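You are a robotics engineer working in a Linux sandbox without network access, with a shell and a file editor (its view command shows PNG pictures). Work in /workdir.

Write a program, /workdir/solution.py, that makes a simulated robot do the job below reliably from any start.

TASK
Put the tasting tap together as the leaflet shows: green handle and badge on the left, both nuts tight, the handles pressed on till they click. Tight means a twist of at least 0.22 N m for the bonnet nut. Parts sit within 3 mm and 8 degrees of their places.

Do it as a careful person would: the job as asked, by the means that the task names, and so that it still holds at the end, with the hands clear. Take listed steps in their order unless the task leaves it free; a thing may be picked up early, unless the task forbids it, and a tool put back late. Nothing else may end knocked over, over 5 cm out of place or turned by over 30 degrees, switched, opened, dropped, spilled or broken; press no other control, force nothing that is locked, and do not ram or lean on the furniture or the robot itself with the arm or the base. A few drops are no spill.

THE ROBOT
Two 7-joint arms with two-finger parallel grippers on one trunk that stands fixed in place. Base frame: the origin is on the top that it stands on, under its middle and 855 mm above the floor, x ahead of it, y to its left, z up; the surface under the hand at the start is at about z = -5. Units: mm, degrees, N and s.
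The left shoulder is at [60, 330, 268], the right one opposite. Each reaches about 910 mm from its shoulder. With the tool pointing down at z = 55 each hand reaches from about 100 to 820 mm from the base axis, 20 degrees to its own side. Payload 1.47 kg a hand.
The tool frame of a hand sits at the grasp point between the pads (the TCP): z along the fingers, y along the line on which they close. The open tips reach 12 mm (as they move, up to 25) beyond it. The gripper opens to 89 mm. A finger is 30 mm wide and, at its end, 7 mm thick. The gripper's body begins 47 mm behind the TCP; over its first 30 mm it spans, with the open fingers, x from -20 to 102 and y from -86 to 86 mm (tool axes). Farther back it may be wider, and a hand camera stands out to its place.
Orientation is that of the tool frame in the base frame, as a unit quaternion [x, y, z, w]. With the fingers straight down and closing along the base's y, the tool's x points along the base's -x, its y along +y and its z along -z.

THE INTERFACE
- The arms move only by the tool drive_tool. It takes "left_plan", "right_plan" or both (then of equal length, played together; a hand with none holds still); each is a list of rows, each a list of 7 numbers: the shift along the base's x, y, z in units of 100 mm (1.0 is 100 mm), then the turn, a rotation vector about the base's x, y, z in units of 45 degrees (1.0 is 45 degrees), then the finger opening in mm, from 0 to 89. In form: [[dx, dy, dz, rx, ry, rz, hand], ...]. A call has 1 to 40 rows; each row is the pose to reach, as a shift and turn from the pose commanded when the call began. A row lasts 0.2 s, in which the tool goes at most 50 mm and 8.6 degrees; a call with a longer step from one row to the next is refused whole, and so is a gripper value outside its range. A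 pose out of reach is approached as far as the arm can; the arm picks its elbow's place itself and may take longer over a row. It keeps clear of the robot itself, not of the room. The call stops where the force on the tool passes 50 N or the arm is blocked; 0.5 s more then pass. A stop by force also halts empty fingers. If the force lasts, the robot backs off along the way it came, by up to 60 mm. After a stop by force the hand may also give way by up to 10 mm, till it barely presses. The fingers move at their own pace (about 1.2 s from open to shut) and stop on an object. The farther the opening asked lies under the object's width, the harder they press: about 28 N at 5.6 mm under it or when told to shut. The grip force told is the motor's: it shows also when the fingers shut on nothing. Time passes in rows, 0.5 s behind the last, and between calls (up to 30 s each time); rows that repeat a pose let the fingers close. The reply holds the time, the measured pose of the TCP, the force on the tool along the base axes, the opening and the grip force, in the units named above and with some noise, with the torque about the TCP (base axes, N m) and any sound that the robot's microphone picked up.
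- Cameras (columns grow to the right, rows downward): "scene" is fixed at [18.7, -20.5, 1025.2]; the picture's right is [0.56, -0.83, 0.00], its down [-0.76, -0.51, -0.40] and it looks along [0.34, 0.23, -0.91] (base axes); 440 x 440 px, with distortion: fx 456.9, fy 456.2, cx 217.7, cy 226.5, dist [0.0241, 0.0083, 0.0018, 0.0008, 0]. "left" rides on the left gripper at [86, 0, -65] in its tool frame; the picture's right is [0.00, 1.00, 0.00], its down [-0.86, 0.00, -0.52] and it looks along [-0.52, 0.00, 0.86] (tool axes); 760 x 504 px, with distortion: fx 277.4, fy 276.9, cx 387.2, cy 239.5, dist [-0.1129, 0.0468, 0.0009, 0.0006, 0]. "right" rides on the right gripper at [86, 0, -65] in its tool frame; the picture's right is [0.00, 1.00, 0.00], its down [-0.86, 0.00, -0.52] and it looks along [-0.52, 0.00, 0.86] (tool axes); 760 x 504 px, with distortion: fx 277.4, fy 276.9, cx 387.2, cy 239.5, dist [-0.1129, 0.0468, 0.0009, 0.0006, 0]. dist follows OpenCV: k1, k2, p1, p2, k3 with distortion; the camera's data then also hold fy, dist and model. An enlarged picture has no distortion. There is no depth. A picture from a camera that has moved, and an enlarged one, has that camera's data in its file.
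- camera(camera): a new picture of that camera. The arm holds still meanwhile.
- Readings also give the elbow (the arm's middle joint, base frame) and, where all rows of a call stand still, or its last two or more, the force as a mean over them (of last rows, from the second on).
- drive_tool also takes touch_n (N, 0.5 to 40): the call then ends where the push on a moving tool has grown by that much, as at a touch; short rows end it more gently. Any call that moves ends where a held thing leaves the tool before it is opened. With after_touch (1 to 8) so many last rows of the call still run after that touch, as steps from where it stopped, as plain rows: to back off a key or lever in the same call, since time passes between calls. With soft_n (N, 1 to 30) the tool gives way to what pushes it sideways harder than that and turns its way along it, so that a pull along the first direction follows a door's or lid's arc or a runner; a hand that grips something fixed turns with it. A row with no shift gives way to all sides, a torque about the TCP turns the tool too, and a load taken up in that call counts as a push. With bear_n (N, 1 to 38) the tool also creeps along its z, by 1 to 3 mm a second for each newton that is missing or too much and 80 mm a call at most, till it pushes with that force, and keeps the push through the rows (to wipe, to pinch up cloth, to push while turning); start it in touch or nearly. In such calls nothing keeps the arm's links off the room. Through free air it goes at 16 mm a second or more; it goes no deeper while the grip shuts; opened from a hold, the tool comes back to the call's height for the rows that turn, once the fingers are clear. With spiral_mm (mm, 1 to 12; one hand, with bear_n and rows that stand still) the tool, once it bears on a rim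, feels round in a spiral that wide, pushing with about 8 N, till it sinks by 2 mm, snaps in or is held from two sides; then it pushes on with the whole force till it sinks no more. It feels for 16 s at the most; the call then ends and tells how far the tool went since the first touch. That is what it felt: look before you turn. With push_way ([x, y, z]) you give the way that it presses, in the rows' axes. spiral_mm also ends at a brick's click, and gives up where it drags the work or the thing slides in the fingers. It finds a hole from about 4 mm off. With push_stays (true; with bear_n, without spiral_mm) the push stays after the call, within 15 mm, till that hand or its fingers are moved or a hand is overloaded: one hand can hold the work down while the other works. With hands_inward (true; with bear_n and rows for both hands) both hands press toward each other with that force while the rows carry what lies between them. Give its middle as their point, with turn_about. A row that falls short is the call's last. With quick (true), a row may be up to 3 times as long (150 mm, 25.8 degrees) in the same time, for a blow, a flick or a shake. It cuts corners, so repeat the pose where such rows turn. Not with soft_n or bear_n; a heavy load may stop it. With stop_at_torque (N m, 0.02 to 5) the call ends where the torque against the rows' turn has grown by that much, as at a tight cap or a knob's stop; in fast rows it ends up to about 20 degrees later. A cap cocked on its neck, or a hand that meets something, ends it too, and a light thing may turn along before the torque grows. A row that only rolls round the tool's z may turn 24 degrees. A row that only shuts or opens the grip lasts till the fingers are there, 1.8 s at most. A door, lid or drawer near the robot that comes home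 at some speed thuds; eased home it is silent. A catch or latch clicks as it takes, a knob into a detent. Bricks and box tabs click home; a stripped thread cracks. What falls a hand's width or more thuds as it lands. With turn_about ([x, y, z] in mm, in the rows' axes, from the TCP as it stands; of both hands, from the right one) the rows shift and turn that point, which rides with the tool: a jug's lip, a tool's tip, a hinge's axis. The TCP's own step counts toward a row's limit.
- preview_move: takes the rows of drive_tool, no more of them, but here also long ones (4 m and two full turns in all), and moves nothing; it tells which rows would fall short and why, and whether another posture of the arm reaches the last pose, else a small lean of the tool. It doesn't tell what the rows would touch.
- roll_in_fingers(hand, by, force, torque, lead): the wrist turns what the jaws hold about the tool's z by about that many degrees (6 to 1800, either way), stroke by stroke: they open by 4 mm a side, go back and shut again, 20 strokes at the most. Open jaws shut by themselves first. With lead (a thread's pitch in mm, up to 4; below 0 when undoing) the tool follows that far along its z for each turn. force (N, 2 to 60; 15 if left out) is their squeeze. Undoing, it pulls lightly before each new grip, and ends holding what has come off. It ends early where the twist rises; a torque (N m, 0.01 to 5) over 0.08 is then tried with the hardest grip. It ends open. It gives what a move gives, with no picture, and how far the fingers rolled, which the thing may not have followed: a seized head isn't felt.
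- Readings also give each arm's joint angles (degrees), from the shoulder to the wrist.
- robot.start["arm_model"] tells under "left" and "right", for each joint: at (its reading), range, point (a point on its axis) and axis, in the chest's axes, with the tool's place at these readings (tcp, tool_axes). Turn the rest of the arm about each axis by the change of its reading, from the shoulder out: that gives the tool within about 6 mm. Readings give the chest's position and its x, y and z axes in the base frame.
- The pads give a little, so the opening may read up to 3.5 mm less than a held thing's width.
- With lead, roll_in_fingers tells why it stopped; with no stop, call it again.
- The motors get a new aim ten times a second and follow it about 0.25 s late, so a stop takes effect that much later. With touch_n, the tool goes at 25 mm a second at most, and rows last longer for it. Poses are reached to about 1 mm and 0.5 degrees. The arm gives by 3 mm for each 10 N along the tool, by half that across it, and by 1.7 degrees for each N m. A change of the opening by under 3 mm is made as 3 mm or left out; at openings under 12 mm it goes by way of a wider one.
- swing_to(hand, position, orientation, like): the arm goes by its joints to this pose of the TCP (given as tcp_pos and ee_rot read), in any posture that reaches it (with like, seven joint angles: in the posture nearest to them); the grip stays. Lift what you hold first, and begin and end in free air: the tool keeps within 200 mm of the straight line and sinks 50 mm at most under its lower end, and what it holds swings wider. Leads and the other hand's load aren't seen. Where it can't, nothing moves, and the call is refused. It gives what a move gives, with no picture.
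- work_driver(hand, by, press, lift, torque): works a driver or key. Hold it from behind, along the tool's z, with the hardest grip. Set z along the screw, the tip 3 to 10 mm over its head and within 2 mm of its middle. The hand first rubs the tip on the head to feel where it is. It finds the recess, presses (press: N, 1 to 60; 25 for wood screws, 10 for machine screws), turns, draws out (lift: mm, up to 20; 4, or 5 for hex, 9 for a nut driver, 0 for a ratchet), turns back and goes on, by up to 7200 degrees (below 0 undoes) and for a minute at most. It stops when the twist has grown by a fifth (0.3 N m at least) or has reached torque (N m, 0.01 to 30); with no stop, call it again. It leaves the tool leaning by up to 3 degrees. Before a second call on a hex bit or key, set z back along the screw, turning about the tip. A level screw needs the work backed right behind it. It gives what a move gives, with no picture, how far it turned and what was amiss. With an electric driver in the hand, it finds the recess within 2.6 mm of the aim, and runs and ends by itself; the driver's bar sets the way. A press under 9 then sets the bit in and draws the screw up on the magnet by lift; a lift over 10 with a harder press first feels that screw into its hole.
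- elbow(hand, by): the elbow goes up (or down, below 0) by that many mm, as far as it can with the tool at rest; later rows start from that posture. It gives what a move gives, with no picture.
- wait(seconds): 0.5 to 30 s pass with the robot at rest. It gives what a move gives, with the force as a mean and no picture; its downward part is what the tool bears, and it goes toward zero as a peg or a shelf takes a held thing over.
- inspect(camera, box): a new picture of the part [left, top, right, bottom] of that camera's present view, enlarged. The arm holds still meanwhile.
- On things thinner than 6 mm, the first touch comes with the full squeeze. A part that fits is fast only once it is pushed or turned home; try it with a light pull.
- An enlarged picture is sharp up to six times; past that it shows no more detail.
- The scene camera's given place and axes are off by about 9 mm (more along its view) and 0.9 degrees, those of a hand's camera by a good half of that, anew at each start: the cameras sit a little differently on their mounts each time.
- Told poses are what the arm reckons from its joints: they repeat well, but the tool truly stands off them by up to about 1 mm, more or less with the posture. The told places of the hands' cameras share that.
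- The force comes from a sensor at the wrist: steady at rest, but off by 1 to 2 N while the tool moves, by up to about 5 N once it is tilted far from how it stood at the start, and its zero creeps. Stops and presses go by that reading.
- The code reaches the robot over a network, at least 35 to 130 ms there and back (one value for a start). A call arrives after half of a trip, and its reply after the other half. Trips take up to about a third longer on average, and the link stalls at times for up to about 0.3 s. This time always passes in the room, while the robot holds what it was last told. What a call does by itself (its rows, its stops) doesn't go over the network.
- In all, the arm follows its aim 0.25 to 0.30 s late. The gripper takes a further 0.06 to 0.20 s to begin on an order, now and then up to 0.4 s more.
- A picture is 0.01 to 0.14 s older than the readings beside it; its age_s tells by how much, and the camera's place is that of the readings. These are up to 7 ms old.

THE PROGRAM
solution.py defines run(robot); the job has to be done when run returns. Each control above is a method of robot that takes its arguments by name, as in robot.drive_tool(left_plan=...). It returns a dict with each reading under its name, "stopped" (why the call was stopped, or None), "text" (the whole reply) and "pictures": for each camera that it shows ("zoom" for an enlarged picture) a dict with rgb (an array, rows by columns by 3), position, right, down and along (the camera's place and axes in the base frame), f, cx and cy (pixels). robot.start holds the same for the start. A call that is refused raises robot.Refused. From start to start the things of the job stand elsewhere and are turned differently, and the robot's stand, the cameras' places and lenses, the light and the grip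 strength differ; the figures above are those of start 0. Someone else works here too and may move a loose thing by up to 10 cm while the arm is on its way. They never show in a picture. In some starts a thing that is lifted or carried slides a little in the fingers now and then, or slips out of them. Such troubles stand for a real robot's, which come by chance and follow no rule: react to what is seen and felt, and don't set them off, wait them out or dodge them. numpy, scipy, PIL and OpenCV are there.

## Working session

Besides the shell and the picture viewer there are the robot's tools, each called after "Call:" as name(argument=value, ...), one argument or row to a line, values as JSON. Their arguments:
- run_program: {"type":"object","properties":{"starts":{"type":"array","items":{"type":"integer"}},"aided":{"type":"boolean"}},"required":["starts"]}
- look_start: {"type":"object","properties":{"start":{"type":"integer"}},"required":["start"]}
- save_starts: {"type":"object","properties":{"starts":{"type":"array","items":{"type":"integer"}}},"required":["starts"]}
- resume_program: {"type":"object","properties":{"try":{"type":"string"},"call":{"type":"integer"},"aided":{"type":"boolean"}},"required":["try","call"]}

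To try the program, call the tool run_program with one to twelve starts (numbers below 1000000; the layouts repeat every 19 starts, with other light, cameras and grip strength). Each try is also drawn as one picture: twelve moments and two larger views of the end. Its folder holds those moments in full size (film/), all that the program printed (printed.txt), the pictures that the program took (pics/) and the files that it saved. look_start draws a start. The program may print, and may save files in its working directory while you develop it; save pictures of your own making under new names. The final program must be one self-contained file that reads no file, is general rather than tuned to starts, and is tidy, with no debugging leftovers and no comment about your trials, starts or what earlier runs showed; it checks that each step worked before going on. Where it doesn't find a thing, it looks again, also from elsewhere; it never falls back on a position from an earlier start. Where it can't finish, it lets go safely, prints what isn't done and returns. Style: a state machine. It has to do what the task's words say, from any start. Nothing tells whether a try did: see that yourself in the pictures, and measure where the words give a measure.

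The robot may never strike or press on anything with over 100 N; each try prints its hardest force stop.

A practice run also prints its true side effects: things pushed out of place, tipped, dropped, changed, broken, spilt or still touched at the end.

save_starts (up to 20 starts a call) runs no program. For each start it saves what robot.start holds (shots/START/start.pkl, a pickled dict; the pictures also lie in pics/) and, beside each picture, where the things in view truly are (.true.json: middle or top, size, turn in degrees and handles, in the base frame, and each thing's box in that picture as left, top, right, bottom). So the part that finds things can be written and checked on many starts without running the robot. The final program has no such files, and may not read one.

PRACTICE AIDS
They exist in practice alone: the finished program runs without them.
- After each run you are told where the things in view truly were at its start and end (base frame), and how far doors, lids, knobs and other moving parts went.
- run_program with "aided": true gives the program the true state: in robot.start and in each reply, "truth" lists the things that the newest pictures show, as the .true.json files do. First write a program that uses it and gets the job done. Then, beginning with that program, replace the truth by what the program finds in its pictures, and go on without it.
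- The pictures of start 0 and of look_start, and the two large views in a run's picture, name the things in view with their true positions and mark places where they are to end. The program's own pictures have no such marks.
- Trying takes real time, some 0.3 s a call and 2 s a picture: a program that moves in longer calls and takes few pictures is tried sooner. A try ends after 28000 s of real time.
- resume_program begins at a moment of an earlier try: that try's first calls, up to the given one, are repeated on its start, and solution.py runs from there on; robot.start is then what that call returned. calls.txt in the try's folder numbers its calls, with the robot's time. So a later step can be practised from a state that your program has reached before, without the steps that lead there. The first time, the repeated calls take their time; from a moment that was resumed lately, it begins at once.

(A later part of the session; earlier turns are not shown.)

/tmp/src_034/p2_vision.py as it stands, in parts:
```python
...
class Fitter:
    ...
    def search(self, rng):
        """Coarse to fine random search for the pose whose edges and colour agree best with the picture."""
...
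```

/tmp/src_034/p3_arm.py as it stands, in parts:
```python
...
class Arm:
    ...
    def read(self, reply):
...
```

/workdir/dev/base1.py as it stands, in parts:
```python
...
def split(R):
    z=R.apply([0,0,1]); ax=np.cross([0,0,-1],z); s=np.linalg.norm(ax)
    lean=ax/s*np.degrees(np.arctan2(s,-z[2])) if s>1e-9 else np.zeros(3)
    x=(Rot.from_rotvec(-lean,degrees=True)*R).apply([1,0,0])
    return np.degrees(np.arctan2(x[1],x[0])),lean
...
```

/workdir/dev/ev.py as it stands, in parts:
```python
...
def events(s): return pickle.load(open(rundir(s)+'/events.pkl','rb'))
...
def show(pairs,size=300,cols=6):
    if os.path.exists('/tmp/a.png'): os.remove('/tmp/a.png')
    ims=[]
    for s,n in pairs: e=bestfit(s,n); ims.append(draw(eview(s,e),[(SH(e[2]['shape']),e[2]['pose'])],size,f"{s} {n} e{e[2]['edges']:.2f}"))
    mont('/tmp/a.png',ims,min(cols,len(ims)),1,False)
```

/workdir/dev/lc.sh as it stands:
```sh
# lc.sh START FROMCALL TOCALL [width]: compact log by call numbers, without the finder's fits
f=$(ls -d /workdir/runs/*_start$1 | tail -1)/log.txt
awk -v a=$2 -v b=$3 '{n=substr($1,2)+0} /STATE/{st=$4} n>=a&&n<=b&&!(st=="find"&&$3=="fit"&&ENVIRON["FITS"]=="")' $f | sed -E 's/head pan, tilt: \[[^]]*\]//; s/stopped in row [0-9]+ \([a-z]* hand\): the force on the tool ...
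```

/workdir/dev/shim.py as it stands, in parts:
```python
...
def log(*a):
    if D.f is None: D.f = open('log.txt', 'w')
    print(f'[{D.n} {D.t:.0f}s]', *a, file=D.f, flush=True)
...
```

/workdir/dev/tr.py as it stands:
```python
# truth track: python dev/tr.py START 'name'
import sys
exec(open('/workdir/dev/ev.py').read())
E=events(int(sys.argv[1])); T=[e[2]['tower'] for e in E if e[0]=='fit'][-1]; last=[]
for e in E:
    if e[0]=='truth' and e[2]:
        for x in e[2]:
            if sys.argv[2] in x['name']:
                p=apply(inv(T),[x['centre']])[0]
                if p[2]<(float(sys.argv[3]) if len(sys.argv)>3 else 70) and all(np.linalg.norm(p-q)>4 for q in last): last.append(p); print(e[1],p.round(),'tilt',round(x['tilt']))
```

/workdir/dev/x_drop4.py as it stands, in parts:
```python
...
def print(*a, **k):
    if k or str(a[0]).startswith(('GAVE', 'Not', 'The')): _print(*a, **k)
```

```bash
cd /workdir && sh dev/lc.sh 246 1281 1312 150 | head -60; echo ....; sh dev/lc.sh 242 385 420 150 | head -50
```

```text
[1281] seen BADGE_green (61.8,-265.5,9.2 t88.6@-179 x@125) A s0.73
[1282] seen HANDLE_white (-9.5,-171.1,0.3 t0.1@79 x@-0) H s0.83
[1283] seen BADGE_white (90.1,-170.6,0.3 t0.0@-48 x@0) H s0.78
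[1283] cpu 17
[1283] approach green badge
[1284] drive r (20.4,-279.8,400.0 t0.2@-96 x@-90) w 66.8 
[1285] drive r (20.0,-280.2,460.1 t0.3@-114 x@-90) w 66.8 
[1286] swing r (14.4,-272.0,463.2 t49.2@-163 x@13) w 66.8 dq 1 
[1287] drive r (14.0,-271.8,102.5 t49.2@-163 x@12) w 66.8 
[1287] grasp green badge
[1289] seen BADGE_green (62.5,-264.6,5.4 t89.1@180 x@-154) A s0.85
[1290] drive r (13.5,-266.6,63.9 t49.1@-165 x@15) w 66.8 T 
[1292] seen BADGE_green (62.5,-264.5,4.6 t89.3@180 x@-119) A s0.83
[1293] drive r (13.9,-266.0,28.7 t49.1@-166 x@16) w 66.8 T 
[1294] drive r (13.9,-266.3,26.9 t49.1@-166 x@16) w 66.8 T 
[1295] drive r (13.8,-266.4,27.0 t49.2@-166 x@16) w 46.8 
[1296] drive r (13.8,-266.4,27.0 t49.2@-166 x@16) w 46.8 
[1297] drive r (13.4,-265.9,63.5 t49.1@-166 x@16) w 46.8 
[1298] drive r (13.5,-265.3,98.3 t49.2@-166 x@16) w 46.8 
[1298] carry green badge
[1300] fit BADGE_green (62.1,-262.7,74.3 t90.1@-180 x@-83) [-0.1 0.5 -1.1] e0.88 c1.00 s0.86
[1300] fit BADGE_green (62.1,-262.5,74.9 t91.1@-180 x@43) [-0.1 0.6 -0.6] e0.89 c1.00 s0.88
[1301] drive r (13.4,-264.7,308.1 t49.2@-166 x@16) w 46.8 
[1301] REFUSED swing_to it found no way there; nothing
[1302] drive r (12.9,-265.0,458.3 t49.0@-166 x@16) w 46.8 
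[1303] swing r (117.0,-169.3,651.3 t90.8@-153 x@121) F [-1. -0.4 0.] w 46.8 dq 3 
[1303] REFUSED swing_to it found no way there; nothing
[1303] set_down green badge
[1303] REFUSED swing_to it found no way there; nothing
[1303] REFUSED swing_to it found no way there; nothing
[1303] REFUSED swing_to it found no way there; nothing
[1303] REFUSED swing_to it found no way there; nothing
[1303] REFUSED swing_to it found no way there; nothing
[1303] REFUSED swing_to it found no way there; nothing
[1303] REFUSED swing_to it found no way there; nothing
[1303] REFUSED swing_to it found no way there; nothing
[1303] REFUSED swing_to it found no way there; nothing
[1303] REFUSED swing_to it found no way there; nothing
[1303] REFUSED swing_to it found no way there; nothing
[1303] REFUSED swing_to it found no way there; nothing
[1303] TROUBLE set_down green badge Trouble('there is no place to put the green badge down')
[1303] cpu 37
[1303] recover green badge
[1303] set_down green badge
[1303] REFUSED swing_to it found no way there; nothing
[1303] REFUSED swing_to it found no way there; nothing
[1303] REFUSED swing_to it found no way there; nothing
[1303] REFUSED swing_to it found no way there; nothing
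[1303] REFUSED swing_to it found no way there; nothing
[1303] REFUSED swing_to it found no way there; nothing
[1303] REFUSED swing_to it found no way there; nothing
[1303] REFUSED swing_to it found no way there; nothing
[1303] REFUSED swing_to it found no way there; nothing
[1303] REFUSED swing_to it found no way there; nothing
[1303] REFUSED swing_to it found no way there; nothing
[1303] REFUSED swing_to it found no way there; nothing
[1303] TROUBLE set_down green badge Trouble('there is no place to put the green badge down')
[1303] cpu 39
[1303] recover green badge
[1303] carry green badge
....
[387] seen GRID (123.5,127.4,20.8 t21.4@-166 x@29) A s0.64
[388] seen LEVER (-11.1,188.6,0.1 t0.2@30 x@-0) H s0.67
[389] seen LEVER (-11.0,278.3,0.1 t0.2@7 x@-0) H s0.59
[391] cpu 31
[391] approach drip grid
[392] drive l (-39.8,95.1,399.5 t0.1@-180 x@165) w 88.8 
[393] drive l (-39.8,95.1,459.4 t0.1@-180 x@165) w 88.8 
[394] swing l (55.1,117.5,318.8 t9.0@-30 x@-38) w 88.8 dq 10 
[395] swing l (76.9,140.0,349.7 t8.9@-112 x@40) w 88.8 dq 3 
[396] swing l (67.9,166.9,458.8 t21.3@-166 x@117) w 88.8 dq 9 
[397] drive l (68.0,167.3,98.9 t21.3@-166 x@117) w 88.8 
[397] grasp drip grid
[399] seen GRID (128.7,128.0,18.4 t17.8@-169 x@29) A s0.73
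[399] approach drip grid
[400] drive l (68.0,167.3,98.9 t21.4@-166 x@117) w 88.8 
[401] drive l (67.4,166.9,459.3 t21.4@-166 x@117) w 88.8 
[402] swing l (101.2,173.0,350.5 t11.9@-122 x@120) w 88.8 dq 4 
[403] swing l (106.2,171.4,312.3 t7.6@-90 x@118) w 88.8 dq 5 
[404] swing l (102.6,167.9,356.3 t5.6@-140 x@117) w 88.8 dq 4 
[405] swing l (76.9,170.4,458.4 t17.8@-169 x@118) w 88.8 dq 3 
[406] drive l (77.8,170.6,98.1 t17.8@-169 x@118) w 88.8 
[406] grasp drip grid
[408] seen GRID (127.8,129.6,18.3 t17.7@-169 x@29) A s0.72
[409] drive l (85.5,176.8,64.9 t17.8@-169 x@118) w 88.8 T 
[411] seen GRID (128.1,129.6,18.2 t17.8@-168 x@29) A s0.74
[412] drive l (94.9,181.9,31.3 t17.9@-169 x@118) w 88.8 T 
[413] drive l (94.9,182.0,29.9 t17.9@-169 x@118) w 88.8 T 
[414] drive l (94.9,181.6,30.7 t17.8@-168 x@118) w 74.0 
[415] drive l (94.9,181.6,30.8 t17.8@-168 x@118) w 74.0 
[416] drive l (85.2,176.6,64.7 t17.7@-168 x@118) w 74.0 
[417] drive l (76.0,171.6,98.7 t17.7@-168 x@118) w 74.0 
[417] carry drip grid
[419] fit GRID (111.3,117.5,84.5 t17.6@-169 x@29) [2. -2.1 -1.3] e0.78 c1.00 s0.77
[419] fit GRID (111.3,117.5,84.5 t17.5@-169 x@29) [2. -2.1 -1.3] e0.78 c1.00 s0.77
[419] set_down drip grid
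[419] TROUBLE set_down drip grid Trouble('there is no place to put the drip grid down')
[419] recover drip grid
[420] drive l (76.5,171.7,113.8 t17.7@-168 x@118) w 74.0 
```

```bash
cd /workdir && sh dev/lc.sh 242 1217 1290 150 | grep -v "HANDLE\|BADGE_white\|cpu" | head -70
```

```text
[1217] seen BADGE_green (114.7,-116.5,9.1 t76.1@111 x@179) A s0.74
[1221] approach green badge
[1221] drag green badge
[1222] drive r (20.0,-280.0,399.7 t0.2@-84 x@-90) F [0.4 1.4 0.1] w 0.0 
[1223] swing r (116.8,-68.4,240.5 t35.1@-69 x@-158) F [0.2 1.3 0.9] w 0.0 dq 2 
[1224] drive r (116.6,-69.0,89.8 t35.1@-68 x@-158) F [0.4 1.2 0.7] w 0.0 
[1225] drive r (110.7,-52.0,65.6 t35.1@-68 x@-158) F [0.3 1.2 0.6] w 0.0 T 
[1226] drive r (110.5,-52.4,49.3 t35.1@-68 x@-158) F [0.5 1.2 0.8] w 0.0 T 
[1227] drive r (110.8,-52.4,48.6 t34.9@-68 x@-158) F [0.5 1.4 0.7] w 0.0 
[1228] drive r (121.4,-101.8,48.6 t34.9@-68 x@-158) F [0.1 1.4 0.5] w 0.0 T 
[1229] drive r (120.9,-101.7,64.4 t34.9@-68 x@-158) F [0.6 1.4 0.4] w 0.0 T 
[1230] drive r (127.2,-118.0,89.2 t34.9@-68 x@-158) F [0.2 1.5 0.7] w 0.0 T 
[1230] find green badge
[1231] drive r (126.8,-117.7,239.3 t34.9@-68 x@-158) F [0.4 1.3 0.4] w 0.0 
[1232] swing r (29.7,-214.6,400.5 t0.2@-180 x@-10) F [0.1 1.9 -0.4] w 0.0 dq 1 
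[1238] seen BADGE_green (114.0,-116.1,8.4 t77.0@111 x@180) A s0.78
[1242] approach green badge
[1242] drag green badge
[1243] drive r (29.7,-215.4,400.4 t0.1@-180 x@-10) F [-0.1 1.7 -0.3] w 0.0 
[1244] swing r (117.0,-67.9,238.4 t35.0@-69 x@-158) F [-0.1 1.3 0.6] w 0.0 dq 3 
[1245] drive r (116.8,-67.6,88.7 t35.0@-68 x@-158) w 0.0 
[1246] drive r (110.5,-52.3,64.4 t34.9@-68 x@-158) F [0.3 1.4 0.5] w 0.0 T 
[1247] drive r (110.5,-51.8,48.9 t35.0@-68 x@-158) F [0.4 1.5 0.9] w 0.0 T 
[1248] drive r (110.5,-52.2,47.6 t34.9@-69 x@-158) F [0.2 1.3 0.8] w 0.0 
[1249] drive r (120.5,-100.9,47.4 t34.9@-69 x@-158) F [0.2 1.7 0.6] w 0.0 T 
[1250] drive r (120.5,-101.3,63.0 t34.9@-68 x@-158) F [0.3 1.5 0.3] w 0.0 T 
[1251] drive r (127.5,-117.3,88.1 t34.9@-68 x@-158) F [0.2 1.3 0.3] w 0.0 T 
[1251] find green badge
[1252] drive r (126.9,-116.9,238.3 t34.9@-68 x@-158) F [0.3 1.6 1.] w 0.0 
[1253] swing r (30.2,-215.1,400.6 t0.1@-180 x@-10) F [0. 1.6 -0.1] w 0.0 dq 1 
[1259] seen BADGE_green (114.3,-116.0,9.1 t76.9@111 x@180) A s0.76
[1263] approach green badge
[1263] drag green badge
[1264] drive r (30.2,-215.0,400.5 t0.1@180 x@-10) F [-0.1 1.7 0.] w 0.0 
[1265] swing r (117.7,-67.9,239.6 t35.0@-69 x@-159) F [0. 1.2 0.6] w 0.0 dq 3 
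[1266] drive r (116.9,-68.3,88.9 t35.1@-68 x@-158) F [0.4 1.6 0.7] w 0.0 
[1267] drive r (111.1,-51.8,65.2 t35.0@-68 x@-158) F [0.4 1.1 0.9] w 0.0 T 
[1268] drive r (110.9,-52.0,49.7 t35.0@-68 x@-158) F [0.3 1.3 0.6] w 0.0 T 
[1269] drive r (110.9,-52.0,48.8 t35.0@-68 x@-158) F [0.2 1.4 0.8] w 0.0 
[1270] drive r (121.0,-101.3,48.8 t35.1@-68 x@-158) F [0.3 1.4 0.6] w 0.0 T 
[1271] drive r (121.0,-100.9,63.9 t35.0@-68 x@-158) F [0.5 1.4 0.6] w 0.0 T 
[1272] drive r (127.8,-117.0,88.2 t35.0@-68 x@-158) F [0.1 1.3 0.6] w 0.0 T 
[1272] find green badge
[1273] drive r (127.3,-117.3,238.4 t34.9@-68 x@-158) F [0.1 1.5 0.6] w 0.0 
[1274] swing r (30.2,-214.7,400.2 t0.2@-44 x@-10) F [0.3 1.6 -0.3] w 0.0 dq 1 
[1280] seen BADGE_green (114.1,-116.3,9.1 t76.9@111 x@180) A s0.78
[1285] approach green badge
[1285] drag green badge
[1286] drive r (30.1,-214.7,400.1 t0.2@-44 x@-10) F [0.3 1.6 0.] w 0.0 
[1287] swing r (117.2,-68.3,238.9 t34.8@-68 x@-158) F [0.4 1.4 0.6] w 0.0 dq 3 
[1288] drive r (116.8,-68.2,89.5 t34.9@-68 x@-158) F [0.4 1. 0.7] w 0.0 
[1289] drive r (110.5,-52.0,65.0 t34.9@-69 x@-158) F [0.3 1.3 1.] w 0.0 T 
[1290] drive r (110.6,-51.9,50.0 t34.9@-69 x@-158) F [0.5 1.3 0.8] w 0.0 T 
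```

```bash
cd /workdir && python - <<'E'
exec(open('dev/ev.py').read())
show([(242,1217),(242,1259),(241,1796),(247,207),(247,243)],size=300,cols=5)
E
sh dev/lc.sh 247 176 266 130 | grep -v "drive\|swing" | head -50
```

```text
[177] insert left lever
[179] DROP left lever (-22.5,283.9,49.3 t0.1@-7 x@60)
[181] TROUBLE insert left lever Trouble('dropped left lever')
[181] recover left lever
[184] check left lever
[186] fit STEM (-30.0,57.5,160.0 t0.0@-88 x@0) [0. 0. 0.] e0.00 c0.00 s-0.30
[186] fit STEM (-30.0,57.5,160.0 t0.0@-88 x@0) [0. 0. 0.] e0.00 c0.00 s-0.30
[190] fit STEM (-27.1,56.4,161.3 t0.4@-28 x@-0) [2.9 -1.1 1.3] e0.28 c0.88 s0.22
[190] fit STEM (-28.7,60.4,177.6 t2.3@-16 x@0) [1.3 2.9 17.6] e0.43 c1.00 s0.26
[193] fit STEM (-28.8,53.4,161.5 t0.6@-106 x@-0) [1.2 -4.1 1.5] e0.16 c1.00 s0.06
[193] fit STEM (-30.7,56.7,167.0 t0.5@-46 x@0) [-0.7 -0.8 7.] e0.15 c0.92 s0.13
[193] TROUBLE check left lever Trouble("the left lever isn't on its seat")
[193] recover left lever
[196] find left lever
[200] seen RING (-95.0,189.6,12.2 t0.0@-47 x@-0) H s0.88
[201] seen RING (-95.0,279.3,12.2 t0.0@-53 x@-0) H s0.90
[202] seen LEVER (-10.3,189.6,-0.0 t0.0@65 x@0) H s0.72
[207] seen LEVER (-91.2,55.4,13.7 t14.4@-6 x@0) A s0.53
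[211] cpu 10
[211] approach left lever
[214] grasp left lever
[216] seen LEVER (-10.4,189.7,-0.2 t0.1@107 x@0) H s0.84
[219] seen LEVER (-10.6,189.5,-0.4 t0.1@101 x@-0) H s0.82
[224] carry left lever
[226] fit LEVER (-10.8,189.3,70.5 t0.5@91 x@-0) [-0.2 0. 0.1] e0.90 c0.86 s0.89
[226] fit LEVER (-10.9,189.4,70.6 t0.6@92 x@-0) [-0.2 0.1 0.2] e0.90 c0.86 s0.90
[228] insert left lever
[230] fit COLLAR (-30.1,57.6,176.0 t0.0@-88 x@0) [-0.1 0.1 -0.] e0.94 c0.96 s0.94
[231] fit LEVER (-30.2,57.0,216.1 t0.3@50 x@-0) [-0.2 -0.5 0.] e0.92 c0.98 s0.91
[231] fit LEVER (-30.2,57.0,215.9 t0.2@56 x@-0) [-0.3 -0.5 -0.1] e0.91 c0.98 s0.91
[231] fit LEVER (-30.2,57.0,216.0 t0.3@54 x@-0) [-0.3 -0.5 -0.1] e0.91 c0.98 s0.91
[235] check left lever
[237] fit STEM (-29.5,58.0,159.6 t0.1@153 x@0) [0.5 0.5 -0.4] e0.91 c1.00 s0.91
[237] fit STEM (-29.7,57.9,159.1 t0.2@-176 x@-0) [0.3 0.4 -0.9] e0.92 c1.00 s0.92
[237] find right lever
[241] seen RING (-95.1,189.6,12.2 t0.0@-42 x@-0) H s0.88
[242] seen RING (-95.1,279.4,12.2 t0.0@-57 x@-0) H s0.89
[247] seen LEVER (-13.0,86.3,18.3 t89.4@179 x@179) R s0.66
[247] cpu 11
[247] approach right lever
[247] drag right lever
[250] TROUBLE drag right lever Trouble('the right arm stopped on its way (None)')
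[250] cpu 17
[250] recover right lever
[253] find right lever
[257] seen RING (-95.2,189.6,12.1 t0.0@-47 x@-0) H s0.89
[258] seen RING (-95.1,279.3,12.2 t0.0@-61 x@-0) H s0.90
[263] seen LEVER (-88.0,86.8,18.8 t90.7@0 x@-180) R s0.75
[263] cpu 10
[263] approach right lever
```

View /tmp/a.png

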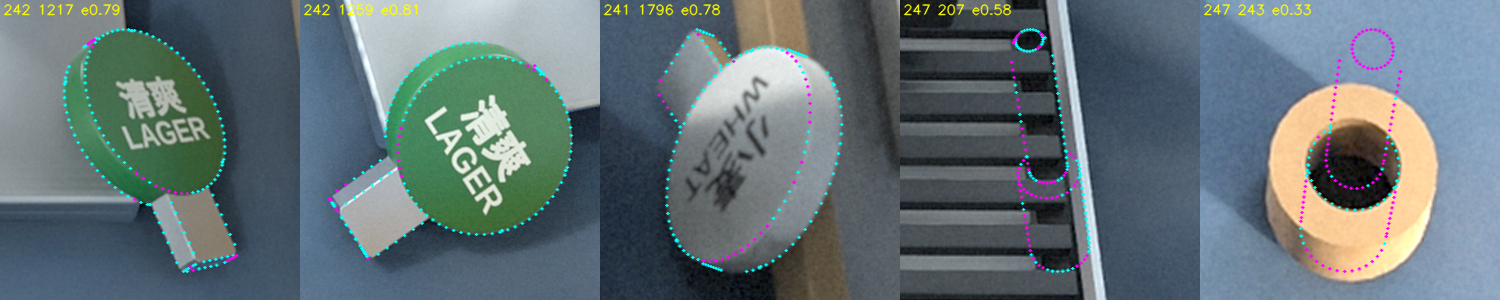

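```bash
cd /workdir && python dev/tr.py 247 lever | head; python dev/tr.py 247 'seal ring' | head; python dev/tr.py 242 badge | head
```

```text
0 [ -9. 280.  37.] tilt 0
0 [ -9. 190.  37.] tilt 0
186 [-47. 358.   2.] tilt 102
0 [-93. 280.  15.] tilt 0
0 [-94. 190.  15.] tilt 0
817 [-421.  542. -856.] tilt 180
0 [  90. -255.   32.] tilt 0
0 [  90. -170.   32.] tilt 0
1201 [104. -86.  13.] tilt 77
1201 [  45. -210.    4.] tilt 90
```

```bash
cd /workdir; python - <<'E'
import glob,re,collections
hi=collections.Counter(); ref=[]
for f in sorted(glob.glob('runs/03[0234]_*/log.txt')+glob.glob('runs/02[68]_*/log.txt')):
    L=open(f).read().split('\n'); last=''; n=0
    for l in L:
        m=re.search(r'\] (swing|drive)\S* ([lr])\S* \(([-\d.]+),([-\d.]+),([-\d.]+)',l)
        if m:
            if n: ref.append((f[5:17],n,last[:95])); n=0
            last=l
            if m[1]=='swing': hi[(f[5:8],int(float(m[5])//50*50))]+=1
        elif 'REFUSED' in l: n+=1
    if n: ref.append((f[5:17],n,last[:95]))
for r in sorted({k[0] for k in hi}): print(r,{k[1]:v for k,v in sorted(hi.items()) if k[0]==r and k[1]>=450})
print(len(ref), collections.Counter(min(r[1],5) for r in ref))
for r in ref:
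    if r[1]>2: print(r)
E
```

```text
11 Counter({5: 4, 4: 3, 1: 3, 2: 1})
('028_start200', 4, '')
('028_start209', 14, '')
('030_start230', 77, '')
('032_start143', 4, '')
('033_start141', 4, '')
('034_start241', 9, '')
('034_start246', 142, '')
```

```bash
cd /workdir && python - <<'E'
exec(open('dev/ev.py').read())
E=events(241); last=None
for e in E:
    if e[0]=='truth' and e[2]:
        for x in e[2]:
            if 'curtain' in x['name']:
                c=tuple(np.round(x['centre']))
                if c!=last: print(e[1],c); last=c
                n=e[1]
print(n)
E
python dev/tr.py 241 badge | tail -8; Q=1 sh dev/lc.sh 241 1796 2200 200 | grep -E "seen BADGE_white|TROUBLE|F \[[^]]*([0-9][0-9]|[4-9])\." | cut -c1-190 | head -50
```

```text
17 (np.float64(345.0), np.float64(579.0), np.float64(357.0))
1133 (np.float64(365.0), np.float64(573.0), np.float64(357.0))
2363
0 [  90. -170.   32.] tilt 0
1375 [  75. -174.   32.] tilt 0
1554 [  34. -222.    4.] tilt 90
1595 [-104. -130.    4.] tilt 90
1628 [ -85. -208.    4.] tilt 90
1697 [ -63. -201.    4.] tilt 90
1741 [-102. -163.    4.] tilt 90
1775 [139. -36.  18.] tilt 69
[1796] seen BADGE_white (133.0,-12.9,13.0 t68.8@-79 x@-1) A s0.74
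[1823] seen BADGE_white (132.5,-8.5,7.0 t54.9@-76 x@28) A s0.52
[1855] seen BADGE_white (133.4,-12.3,12.2 t68.8@-79 x@-1) A s0.75
[1882] seen BADGE_white (160.7,-79.0,21.3 t85.8@119 x@-152) A s0.51
[1915] seen BADGE_white (132.9,-12.9,12.8 t68.9@-79 x@-1) A s0.74
[1944] seen BADGE_white (160.7,-79.2,20.7 t85.3@119 x@-152) A s0.52
[1973] seen BADGE_white (-163.1,94.9,21.3 t31.4@-45 x@0) A s0.48
[1974] seen BADGE_white (133.2,-13.0,12.6 t68.9@-79 x@-1) A s0.73
[2014] seen BADGE_white (132.9,-12.5,12.3 t68.9@-79 x@179) A s0.74
[2051] seen BADGE_white (132.8,-12.9,12.8 t68.8@-79 x@-1) A s0.73
[2088] seen BADGE_white (-160.4,92.4,27.9 t34.7@-52 x@0) A s0.46
[2089] seen BADGE_white (133.0,-13.0,12.8 t68.8@-79 x@-1) A s0.76
[2111] seen BADGE_white (133.2,-12.6,12.2 t68.9@-79 x@-1) A s0.74
[2132] seen BADGE_white (-155.4,103.9,40.3 t47.4@-67 x@0) A s0.46
[2133] seen BADGE_white (132.9,-12.8,12.8 t68.9@-79 x@-1) A s0.76
[2154] seen BADGE_white (-163.5,90.2,21.2 t31.4@-45 x@0) A s0.46
[2155] seen BADGE_white (133.0,-12.7,12.2 t68.8@-79 x@-1) A s0.74
[2182] seen BADGE_white (132.6,-5.7,12.4 t68.9@-78 x@0) A s0.76
```

```bash
cd /workdir && grep -m2 " swing" runs/034_start241/log.txt; Q=1 sh dev/lc.sh 241 1062 1133 200 | grep -E "swing|TROUBLE|drag|F \[[^]]*([0-9][0-9]|[4-9])\." | cut -c1-170 | head -30
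```

```text
[7 10s]     swing r (19.8,-279.9,399.8 tilt 0.2@-128 x@-90) q [  0 -38   0 121   0  97 106] F [ 0.   0.1 -0.1] w 39.6  dq 0 head pan, tilt: [-9.5, 58.8]
[9 17s]     swing l (20.3,250.4,399.5 tilt 0.3@-64 x@90) q [19 -8  1 96  0 92 95] F [0.  0.  0.2] w 40.0  dq 1 head pan, tilt: [-9.5, 58.8]
[1062] drag right seal ring
[1066] swing r (13.9,-137.5,369.3 t44.3@99 x@2) q [-12 -10 54 104 -24 113 52] w 0.0 dq 1 | hardest press of base, trunk or arm so far: 58 N | stops so far: 1
[1067] swing r (-62.1,-17.1,383.6 t47.8@140 x@84) q [-26 15 109 101 -47 120 -2] w 0.0 dq 1 | hardest press of base, trunk or arm so far: 58 N | stops so far: 1
[1076] swing r (11.8,-135.1,365.6 t41.5@100 x@1) q [-10 -12 51 106 -21 111 53] w 0.0 dq 1 | hardest press of base, trunk or arm so far: 58 N | stops so far: 1
[1077] swing r (19.9,-279.9,460.1 t0.2@-82 x@-90) q [-1 -34 1 108 1 107 105] w 0.0 dq 2 | hardest press of base, trunk or arm so far: 58 N | stops so far: 1
[1079] swing l (30.3,185.0,399.8 t0.1@-77 x@10) q [28 -5 0 93 0 92 24] F [-0.6 1.4 0.7] w 40.0 dq 0 | hardest press of base, trunk or arm so far: 58 N | stops so far: 1
[1086] drag right seal ring
[1087] swing l (20.1,250.3,400.2 t0.2@-173 x@90) q [20 -9 0 97 0 92 95] F [-0.8 1.5 0.6] w 40.0 dq 0 | hardest press of base, trunk or arm so far: 58 N | stops so far: 1
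[1089] swing r (-86.4,-12.8,268.6 t35.2@140 x@140) q [65 -8 5 121 -28 89 -49] w 0.0 dq 5 | hardest press of base, trunk or arm so far: 58 N | stops so far: 1
[1098] swing r (20.2,-279.9,430.0 t0.1@-128 x@-90) q [-1 -37 1 115 0 102 105] w 0.0 dq 1 | hardest press of base, trunk or arm so far: 58 N | stops so far: 1
[1100] swing l (29.7,185.3,400.1 t0.2@-32 x@10) q [27 -5 2 93 0 92 24] F [-0.8 1.4 0.5] w 40.0 dq 2 | hardest press of base, trunk or arm so far: 58 N | stops so far: 1
[1108] swing l (19.7,250.6,400.6 t0.2@97 x@90) q [18 -9 2 97 0 92 95] F [-0.7 1.4 0.3] w 40.0 dq 2 | hardest press of base, trunk or arm so far: 58 N | stops so far: 1
[1109] swing r (30.1,-214.7,399.9 t0.2@93 x@-10) q [12 -33 0 118 0 96 37] w 0.0 dq 0 | hardest press of base, trunk or arm so far: 58 N | stops so far: 1
[1120] swing r (20.1,-280.2,400.2 t0.2@-128 x@-90) q [2 -40 -1 121 0 98 106] F [-0.8 1. -0.3] w 0.0 dq 2 | hardest press of base, trunk or arm so far: 58 N | stops so far
[1121] swing l (-40.4,95.7,400.2 t0.2@134 x@165) q [46 -12 -2 100 0 92 -166] F [-0.7 1.4 0.2] w 40.0 dq 2 | hardest press of base, trunk or arm so far: 58 N | stops so fa
[1127] swing l (19.8,250.4,399.9 t0.1@142 x@90) q [17 -9 3 98 0 92 95] F [-1. 1.6 0.4] w 40.0 dq 3 | hardest press of base, trunk or arm so far: 58 N | stops so far: 1
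[1130] swing r (-139.9,-2.7,456.9 t8.8@-179 x@-2) q [66 -19 0 98 -9 100 82] w 38.9 dq 2 | hardest press of base, trunk or arm so far: 58 N | stops so far: 1
```

```bash
cd /workdir && n=$(grep -m1 "hardest press" runs/034_start241/log.txt | sed 's/^\[\([0-9]*\).*/\1/'); echo $n; Q=1 sh dev/lc.sh 241 $((n-8)) $((n+4)) 330; for s in 240 242 244 246 247; do grep -m1 "hardest press" runs/034_start$s/log.txt | cut -c1-260; done; sh dev/lc.sh 241 247 $n 150 | grep -E "seen LEVER|TROUBLE" | cut -c1-90 | head -40; python dev/tr.py 241 lever | head -8
```

```text
670
[662] drive l (44.3,192.6,24.5 t0.6@-69 x@-46) q [34 17 -6 132 3 31 -35] F [-0.9 1. 0.6] w 8.1 
[663] drive l (44.6,192.6,61.9 t0.6@-69 x@-46) q [34 12 -7 131 2 37 -34] F [-0.6 1.2 0.1] w 8.1 
[664] drive l (44.4,192.4,97.0 t0.6@-69 x@-46) q [34 8 -7 130 1 43 -34] F [-0.9 1.1 -0.3] w 7.6 
[664] carry right lever
[666] fit LEVER (-9.1,247.6,76.8 t89.8@-46 x@-44) [-1.2 1.1 -2.5] e0.87 c1.00 s0.83
[666] fit LEVER (-9.0,247.4,76.8 t89.8@-45 x@-20) [-1.1 0.9 -2.4] e0.87 c1.00 s0.87
[667] drive l (43.8,192.9,456.3 t0.7@-54 x@-46) q [32 2 -5 75 0 103 -33] F [-0.8 1.1 -0.1] w 7.6 
[668] swing l (122.5,35.7,418.5 t44.7@155 x@-50) q [45 -10 -4 115 -4 30 -14] F [-0.6 1. 0.6] w 7.6 dq 1 
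[668] REFUSED swing_to it found no way there; nothing
[669] drive l (121.8,35.8,449.0 t44.6@155 x@-50) q [45 -10 -4 110 -3 35 -15] w 7.6 
[669] REFUSED swing_to it found no way there; nothing
[669] REFUSED swing_to it found no way there; nothing
[670] swing l (-30.5,-29.0,456.8 t88.4@139 x@-92) q [113 -54 -48 142 -137 30 100] F [-1.6 1.1 0.6] w 7.6 dq 110 the left forearm leant on something, up to 58 N | | hardest press of base, trunk or arm so far: 58 N | stops so far: 1 | stopped (left hand): the arm was blocked (forearm on something outside)
[670] TROUBLE carry right lever Trouble('the left arm stopped on its way (stopped (left hand): the arm was blocked (forearm on something outside))')
[670] recover right lever
[670] set_down right lever
[671] swing l (121.4,257.4,504.9 t57.4@-154 x@-65) q [75 -25 -34 112 -66 61 -22] F [-1.4 1.6 -0.2] w 7.6 dq 4 | hardest press of base, trunk or arm so far: 58 N | stops so far: 1
[672] swing l (59.3,228.4,426.2 t0.5@-158 x@-150) q [50 0 -28 83 0 97 -143] F [-0.9 1.4 0.1] w 7.6 dq 3 | hardest press of base, trunk or arm so far: 58 N | stops so far: 1
[673] drive l (59.2,228.3,96.1 t0.7@-167 x@-150) q [46 9 -24 129 5 42 -146] w 7.6 | hardest press of base, trunk or arm so far: 58 N | stops so far: 1
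[674] drive l (59.1,228.3,24.9 t0.7@-167 x@-150) q [43 19 -20 131 12 31 -151] F [-0.5 1. -0.1] w 7.6 T | hardest press of base, trunk or arm so far: 58 N | stops so far: 1
[255] seen LEVER (38.3,186.1,6.7 t90.9@143 x@-37) R s0.45
[276] seen LEVER (-22.1,231.9,7.6 t92.5@-39 x@141) R s0.59
[302] seen LEVER (34.9,183.8,6.4 t90.1@140 x@-40) R s0.53
[304] seen LEVER (139.5,269.0,27.6 t105.4@-80 x@93) A s0.57
[310] seen LEVER (-97.2,-40.3,27.0 t89.7@90 x@90) R s0.49
[323] seen LEVER (-94.4,70.4,27.0 t90.0@-90 x@90) R s0.49
[330] seen LEVER (-21.5,234.7,7.5 t92.4@-41 x@139) R s0.47
[330] TROUBLE grasp right lever Trouble('the right lever is no longer where it was')
[342] seen LEVER (-19.2,234.4,7.8 t85.5@-41 x@-36) A s0.51
[369] seen LEVER (-22.2,231.6,7.7 t92.7@-39 x@141) R s0.60
[392] seen LEVER (34.8,183.8,6.4 t90.1@140 x@-40) R s0.54
[396] seen LEVER (150.6,196.8,6.3 t89.6@91 x@91) R s0.52
[399] seen LEVER (150.8,196.9,6.3 t90.1@91 x@-90) R s0.50
[434] seen LEVER (-9.0,245.3,6.2 t88.5@-44 x@-44) R s0.52
[455] seen LEVER (-9.3,245.3,6.9 t91.2@-45 x@135) R s0.54
[484] seen LEVER (-9.3,247.2,6.3 t90.0@-45 x@135) R s0.61
[486] seen LEVER (-9.2,247.2,6.3 t90.0@-45 x@-45) R s0.62
[491] seen LEVER (-8.6,247.0,6.5 t90.4@-46 x@134) R s0.51
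[491] TROUBLE grasp right lever Trouble('the right lever is no longer where it was')
[503] seen LEVER (-9.5,245.7,7.4 t92.2@-45 x@135) R s0.52
[504] seen LEVER (-9.4,245.6,7.8 t93.0@-45 x@135) R s0.56
[528] seen LEVER (-9.0,246.6,6.3 t90.0@-45 x@-46) R s0.61
[531] seen LEVER (-9.0,246.8,6.3 t90.0@-45 x@-45) R s0.63
[536] seen LEVER (-8.4,247.1,6.4 t90.3@-46 x@134) R s0.51
[536] TROUBLE grasp right lever Trouble('the right lever is no longer where it was')
[548] seen LEVER (-9.7,245.7,7.4 t92.2@-45 x@135) R s0.53
[549] seen LEVER (-9.6,245.6,7.5 t92.4@-45 x@135) R s0.56
[573] seen LEVER (-9.0,246.6,6.3 t89.9@-45 x@-45) R s0.59
[576] seen LEVER (-8.9,246.7,6.3 t89.9@-45 x@-45) R s0.63
[581] seen LEVER (-8.4,246.8,6.4 t90.2@-46 x@134) R s0.52
[581] TROUBLE grasp right lever Trouble('the right lever is no longer where it was')
[594] seen LEVER (-9.8,245.6,7.0 t91.4@-45 x@135) R s0.55
[618] seen LEVER (-9.2,246.8,6.3 t90.0@-45 x@150) R s0.62
[623] seen LEVER (-8.4,246.7,6.4 t90.3@-46 x@134) R s0.51
[623] TROUBLE grasp right lever Trouble('the right lever is no longer where it was')
[633] seen LEVER (-9.1,246.8,6.3 t90.0@-45 x@134) R s0.64
[638] seen LEVER (-8.4,247.1,6.4 t90.3@-46 x@134) R s0.48
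[638] TROUBLE grasp right lever Trouble('the right lever is no longer where it was')
[648] seen LEVER (-9.1,246.8,6.3 t90.0@-45 x@134) R s0.61
[650] seen LEVER (-9.1,247.0,6.3 t90.0@-45 x@-45) R s0.64
0 [-10. 280.  37.] tilt 0
0 [-11. 189.  37.] tilt 0
199 [  7. 210.   6.] tilt 90
429 [ 16. 220.   6.] tilt 90
680 [ 93. 248.   6.] tilt 90
725 [ 41. 100.  18.] tilt 90
```

```bash
cd /workdir && grep -E "^(667|668|669|670|671) " runs/034_start241/calls.txt | cut -c1-330; grep -E "^(1301|1302|1303) " runs/034_start246/calls.txt | cut -c1-300; grep -E "^\[(1302|1303)" runs/034_start246/log.txt | head -3 | cut -c1-300; grep -m3 "REFUSED" runs/034_start241/log.txt | cut -c1-400; sed -n 1,125p src/p3_arm.py
```

```text
667 985.7 s drive_tool
668 988.0 s swing_to
669 988.9 s drive_tool
670 993.3 s swing_to
671 1013.4 s swing_to
1301 2257.3 s drive_tool
1302 2259.6 s drive_tool
1303 2261.3 s swing_to
[1302 2260s]     drive r (12.9,-265.0,458.3 tilt 49.0@-166 x@16) q [  80  -20  -22  103  142  -56 -139] F [-0.9  0.  -0.5] w 46.8   
[1303 2261s]     swing r (117.0,-169.3,651.3 tilt 90.8@-153 x@121) q [  57  -12   -3   97  104  -16 -117] F [-1.  -0.4  0. ] w 46.8  dq 3 
[1303 2261s] REFUSED swing_to it found no way there; nothing moved
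[668 988s] REFUSED swing_to it found no way there; nothing moved
[669 989s] REFUSED swing_to it found no way there; nothing moved
[669 989s] REFUSED swing_to it found no way there; nothing moved
# ---------------------------------------------------------------- the arms

class Trouble(Exception):
    """A step didn't go as it should."""


class Chain:
    """Kinematics of one arm, for many postures at once."""

    def __init__(self, start, side):
        model = start["arm_model"][side]
        chest = EYE.copy()
        chest[:3] = np.transpose([*start["chest axes"], start["chest position"]])
        self.zero = np.array(model["at"], float)
        self.points = apply(chest, model["point"])
        self.axes = unit(np.array(model["axis"], float)) @ chest[:3, :3].T
        self.tool = chest @ np.r_[np.transpose([*model["tool_axes"], model["tcp"]]), EYE[3:]]
        self.limits = np.array(model["range"], float) + [4, -4]
        self.limits[3] = 45, 179        # the arm is never stretched out
        self.limits[5, 1] = 135         # the camera keeps off the forearm

    def forward(self, q):
        """Tool poses, and a point on and the direction of each joint's axis."""
        m = np.tile(EYE, (len(q), 1, 1))
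        points, axes = [], []
        for point, axis, turned in zip(self.points, self.axes, (q - self.zero).T):
            points.append(m[:, :3, :3] @ point + place(m))
            axes.append(m[:, :3, :3] @ axis)
            joint = twist(turned[:, None] * np.r_[0, 0, 0, axis])
            joint[:, :3, 3] = point - joint[:, :3, :3] @ point
            m = m @ joint
        return m @ self.tool, np.stack(points, 1), np.stack(axes, 1)

    def follow(self, q, goals, free=1, rounds=3):
        """The least joint motion that takes the tools to goals, as the controller makes it; NaN if there is none."""
        lost = np.isnan(q).any(1)
        q = np.where(lost[:, None], self.zero, q)
        for _ in range(rounds + 1):
            tool, points, axes = self.forward(q)
            turned = Rotation.from_matrix(goals[..., :3, :3] @ np.swapaxes(tool[:, :3, :3], 1, 2)).as_rotvec()
            error = np.c_[place(goals) - place(tool), 200 * turned]
            slopes = np.concatenate([np.cross(axes, place(tool)[:, None] - points), 200 * axes], 2).swapaxes(1, 2) * free
            pull = np.linalg.solve(slopes @ slopes.swapaxes(1, 2) + 25 * np.eye(6), error[..., None])
            step = np.degrees(slopes.swapaxes(1, 2) @ pull)[..., 0]
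            q = q + step / np.maximum(1, np.abs(step[:, :6]).max(1, keepdims=True) / 25)
        return np.where((lost | (np.linalg.norm(error, axis=1) > 1))[:, None], np.nan, q)

    def postures(self, goals):
        """For each goal, postures with the elbow at several places."""
        seeds = np.array([[0, -20, elbow, 120, 0, 60, 0] for elbow in (0, -20, 20, -42, 42, -65, 65)], float)
        q = np.tile(seeds, (len(goals), 1))
        goals = np.repeat(goals, len(seeds), 0)
        q[:, 0] = self.axes[0, 2] * heading(along(goals, -WRIST) - self.points[0]) - q[:, 2]
        tool, _, axes = self.forward(q)
        have, want = tool[:, :3, 0], goals[:, :3, 0]
        q[:, 6] = np.degrees(np.arctan2((np.cross(have, want) * axes[:, 6]).sum(1), (have * want).sum(1)))
        return wrap(self.follow(q, goals, [1, 1, 0, 1, 1, 1, 1], 10)).reshape(-1, len(seeds), 7)

    def slack(self, q):
        """Degrees left to the nearest joint limit, or to where the folded arm meets its own shoulder."""
        fold = np.minimum(np.interp(q[..., 2], [20, 35, 46, 65], [179, 173, 168, 162]), np.interp(np.abs(q[..., 4]), [30, 120], [179, 169]))
        slack = np.minimum(q - self.limits[:, 0], self.limits[:, 1] - q).min(-1)
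        return np.nan_to_num(np.minimum(slack, fold - q[..., 3]), nan=-90.0)

    def links(self, q):
        """Balls (x, y, z, radius) that cover the arm, from the shoulder to the flange."""
        tool, points, axes = self.forward(q)
        shoulder, elbow, wrist = points[:, 1], points[:, 3], points[:, 5]
        upper = unit(points[:, 2] - shoulder)
        fore = axes[:, 4] * np.sign((axes[:, 4] * (wrist - elbow)).sum(1, keepdims=True))
        cover = [(shoulder + 95 * axes[:, 1], 52), (shoulder + 95 * axes[:, 1] + 100 * upper, 50), (shoulder, 58),
                 (shoulder + 130 * upper, 55), (shoulder + 220 * upper, 52), (elbow, 58), (elbow + 95 * axes[:, 3], 54),
                 ((elbow + wrist) / 2 - 85 * fore + 65 * axes[:, 3], 54), (wrist - 170 * fore, 58),
                 (wrist - 110 * fore, 52), (wrist - 55 * fore, 52), (wrist, 56), (wrist - 55 * axes[:, 5], 50),
                 (along(tool, -WRIST) - 50 * axes[:, 5], 54), (along(tool, -WRIST), 58), (along(tool, -185), 50)]
        return np.stack([np.c_[centre, np.full(len(q), r)] for centre, r in cover], 1)


class Arm:
    """One arm with its gripper and camera. It keeps track of the commanded pose, which the rows refer to."""

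    def __init__(self, robot, side):
        self.robot, self.side = robot, side
        self.sign = 1 if side == "left" else -1
        self.chain = Chain(robot.start, side)
        self.mount, self.tower, self.gains = EYE, EYE, 1.0
        self.sounds = ""
        self.read(robot.start)
        self.camera_on_tool = inv(self.tool) @ View(robot.start["pictures"][side]).told
        self.aim, self.opening = self.tool, min(self.width, 89.0)

    @property
    def release(self):
        """The opening at which the fingers are clear of what they hold."""
        return min(self.width + 14, 89.0)

    def read(self, reply):
        self.tool = twist([*reply[self.side + "_tcp_pos"], *Rotation.from_quat(reply[self.side + "_ee_rot"]).as_rotvec(degrees=True)])
        self.q = np.array(reply[self.side + "_joint angles"], float)
        self.force = np.array(reply[self.side + "_ft_force"], float)
        self.width = reply[self.side + "_width"]
        self.sounds += str(reply.get("heard", ""))
        self.still = False
        return reply["stopped"]

    def drive(self, steps, **options):
        rows = [[*(step[:3] / 100), *(step[3:] / 45), self.opening] for step in np.array(steps, float)]
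        return self.read(self.robot.drive_tool(**{self.side + "_plan": np.array(rows).tolist()}, **options))

    def line(self, goal, stride=35.0, touch=None):
        """Goes straight to goal, at most stride mm a row. Returns why it stopped short, if it did."""
        step = step_between(self.aim, goal)
        count = int(np.clip(np.ceil(max(np.linalg.norm(step[:3]) / stride, np.linalg.norm(step[3:]) / 7)), 1, 40))
        return self.trace(np.linspace(0 * step, step, count + 1)[1:], touch)

    def trace(self, steps, touch=None):
        """Goes through steps from the commanded pose, one a row."""
        stopped, step = self.drive(steps, **({"touch_n": touch} if touch else {})), steps[-1]
        done = (place(self.tool) - place(self.aim)) @ step[:3] / max(step[:3] @ step[:3], 1e-9) if stopped and touch else 1
        self.aim = stepped(self.aim, done * step)
        if np.linalg.norm(place(self.tool) - place(self.aim)) > 2 and (stopped or np.linalg.norm(self.force) < 6):
            self.aim = self.tool
        return stopped

    def bear(self, force, **options):
```

```bash
cd /workdir && sed -n 125,184p src/p3_arm.py | grep -n -A14 "def swing"; python - <<'E'
import glob,re,collections
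hi=collections.Counter(); dq=collections.Counter()
for f in sorted(glob.glob('runs/03[0234]_*/log.txt')+glob.glob('runs/02[3468]_*/log.txt')):
    L=open(f).read().split('\n'); prev={}; n=0; lastl=''
    for l in L:
        m=re.search(r'(swing|drive) ([lr]) \(([-\d.]+),([-\d.]+),([-\d.]+) tilt (\S+) .*? q (\[.*?\])',l)
        if m:
            d=f'{m[2]} {float(m[3]):.0f},{float(m[4]):.0f},{float(m[5]):.0f} t{m[6]} '+re.sub(' +',' ',m[7])
            if n: print('  REF',f[5:17],n,lastl); n=0
            if m[1]=='swing':
                hi[int(float(m[5])//50*50)]+=1; k=int(re.search(r'dq (\d+)',l)[1]); dq[min(k//10*10,50)]+=1
                if k>25: print(f[5:17],l.split()[0],prev.get(m[2]),'->',d,'dq',k)
            prev[m[2]]=d; lastl=l.split()[0]+' '+d
        elif 'REFUSED' in l: n+=1
print(sorted(hi.items())); print(sorted(dq.items()))
E
```

```text
9:    def swing(self, q):
10-        goal = self.chain.forward(q[None])[0][0]
11-        turned = Rotation.from_matrix(goal[:3, :3])
12-        stopped = self.read(self.robot.swing_to(hand=self.side, position=place(goal).tolist(),
13-                                                orientation=turned.as_quat().tolist(), like=q.tolist()))
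14-        self.aim = self.tool if stopped else twist([*place(goal), *turned.as_rotvec(degrees=True)])
15-        return stopped
16-
17-    def grip(self, opening):
18-        """Sets the opening and waits till the fingers stand still."""
19-        self.opening = opening
20-        for _ in range(4):
21-            before = self.width
22-            self.drive(np.zeros((2, 6)))
23-            if abs(self.width - opening) < 1 or abs(self.width - before) < 0.4:
023_start25/ [185 l 57,222,259 t15.9@155 [-20 -44 18 150 21 58 -31] -> l 57,222,259 t15.9@155 [-20 -44 18 150 21 58 -31] dq 99
023_start25/ [533 l -92,192,194 t10.1@29 [-16 -56 24 160 26 83 31] -> l -36,78,255 t9.6@41 [-22 -40 39 137 32 82 60] dq 28
  REF 023_start27/ 1 [941 r 16,-151,158 t24.2@-61 [-95 16 116 139 14 49 140]
026_start100 [408 r -61,-246,190 t14.0@-173 [ 23 -39 8 161 2 44 13] -> r -61,-246,190 t14.0@-173 [ 23 -38 8 161 2 44 13] dq 36
  REF 026_start105 1 [462 r -3,-24,306 t43.7@-128 [ 47 -15 4 139 10 13 58]
  REF 026_start105 1 [463 r -3,-24,456 t43.6@-128 [ 43 -20 5 118 7 38 61]
026_start105 [464 r -3,-24,456 t43.6@-128 [ 43 -20 5 118 7 38 61] -> r -38,-73,322 t86.2@-120 [-44 71 108 164 20 -61 -77] dq 89
  REF 028_start200 4 [276 r 29,250,375 t86.6@-160 [ 42 43 49 80 -125 73 107]
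  REF 028_start209 1 [186 r 20,-280,399 t0.2@88 [ 10 -14 20 101 4 92 116]
  REF 028_start209 1 [224 r 20,-280,400 t0.2@44 [ 7 -14 22 101 5 92 116]
  REF 028_start209 1 [242 r -32,-109,284 t14.9@105 [ 18 11 48 96 -18 88 16]
028_start209 [653 l 40,144,416 t46.7@126 [ 52 -75 -39 139 -20 65 64] -> l 39,147,414 t45.8@126 [ 51 -75 -39 139 -20 66 64] dq 43
  REF 028_start209 2 [931 r -79,-219,388 t19.0@40 [ 40 -4 8 92 2 111 1]
  REF 028_start209 3 [932 r -79,-220,448 t19.0@40 [ 40 0 9 77 2 122 1]
  REF 028_start209 6 [970 r 42,-286,459 t18.2@141 [ 36 -12 5 93 -16 94 81]
  REF 028_start218 1 [1052 r -105,-169,394 t11.9@-11 [ 41 -38 1 122 11 102 16]
028_start218 [1305 r 114,-53,442 t46.8@-133 [ 15 -33 17 131 24 35 72] -> r -39,42,443 t85.7@-120 [ 1 -44 39 156 -33 -40 52] dq 72
030_start228 [933 r 30,-215,400 t0.2@-141 [40 -5 1 93 0 91 47] -> r -118,-158,250 t34.2@119 [ 56 0 20 114 -24 91 -43] dq 30
  REF 030_start230 2 [663 r 50,-258,208 t34.6@-169 [ 67 -25 -26 147 129 -35 -119]
  REF 030_start230 1 [664 r 50,-258,238 t34.6@-169 [ 70 -28 -28 143 132 -40 -124]
  REF 030_start230 74 [666 r 175,-134,531 t78.1@-148 [ 78 -27 -28 117 103 -22 -134]
  REF 030_start235 1 [98 l -119,6,353 t7.5@-169 [ 67 -59 -8 139 -15 98 -109]
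  REF 032_start143 1 [491 r -13,8,427 t44.9@-121 [ 46 -16 5 121 13 32 54]
  REF 032_start143 3 [492 r -14,9,456 t44.8@-121 [ 46 -16 5 116 12 36 56]
  REF 033_start141 1 [429 r 151,-86,398 t35.8@-148 [ 29 -11 -1 116 -2 40 51]
  REF 033_start141 3 [430 r 152,-86,458 t35.6@-148 [ 29 -11 0 105 -2 50 51]
033_start141 [431 r 152,-86,458 t35.6@-148 [ 29 -11 0 105 -2 50 51] -> r -40,42,446 t86.1@-120 [ 119 -58 -56 140 -136 32 95] dq 110
033_start145 [472 r -9,-170,146 t0.3@119 [ 37 -23 3 154 1 49 121] -> r -3,-136,193 t0.4@26 [ 38 -21 4 143 2 58 117] dq 45
  REF 033_start216 1 [421 r -16,-24,378 t37.9@-130 [ 41 -7 23 116 -1 34 119]
  REF 034_start241 1 [668 l 122,36,418 t44.7@155 [ 45 -10 -4 115 -4 30 -14]
  REF 034_start241 2 [669 l 122,36,449 t44.6@155 [ 45 -10 -4 110 -3 35 -15]
034_start241 [670 l 122,36,449 t44.6@155 [ 45 -10 -4 110 -3 35 -15] -> l -30,-29,457 t88.4@139 [ 113 -54 -48 142 -137 30 100] dq 110
  REF 034_start241 1 [1766 r 38,-32,456 t47.4@-149 [ 52 -42 -5 133 -34 50 -94]
  REF 034_start241 5 [1767 r 128,-138,455 t47.4@-149 [ 53 -50 -24 135 -38 48 -110]
  REF 034_start246 1 [1301 r 13,-265,308 t49.2@-166 [ 66 -22 -9 135 126 -33 -113]
  REF 034_start246 33 [1303 r 117,-169,651 t90.8@-153 [ 57 -12 -3 97 104 -16 -117]
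  REF 034_start246 1 [1309 r -51,-254,457 t48.4@-165 [ -35 -46 33 112 -132 -66 149]
  REF 034_start246 94 [1310 r 118,-213,651 t92.8@-167 [-29 -29 38 103 -98 -17 73]
  REF 034_start246 13 [1430 r -142,-167,459 t48.4@-116 [ 26 -28 7 112 -142 -62 135]
034_start246 [1431 r -142,-167,459 t48.4@-116 [ 26 -28 7 112 -142 -62 135] -> r -121,-95,630 t96.2@-112 [ 100 -44 -33 115 -149 -11 116] dq 71
034_start246 [1432 r -121,-95,630 t96.2@-112 [ 100 -44 -33 115 -149 -11 116] -> r 41,-223,622 t100.6@-146 [ 80 -43 -35 119 -150 6 115] dq 135
[(50, 15), (100, 50), (150, 51), (200, 624), (250, 1275), (300, 660), (350, 1464), (400, 1776), (450, 370), (500, 4), (550, 1), (600, 8), (650, 7), (700, 2), (750, 4), (850, 1), (900, 1)]
[(0, 6215), (10, 77), (20, 10), (30, 2), (40, 2), (50, 7)]
```

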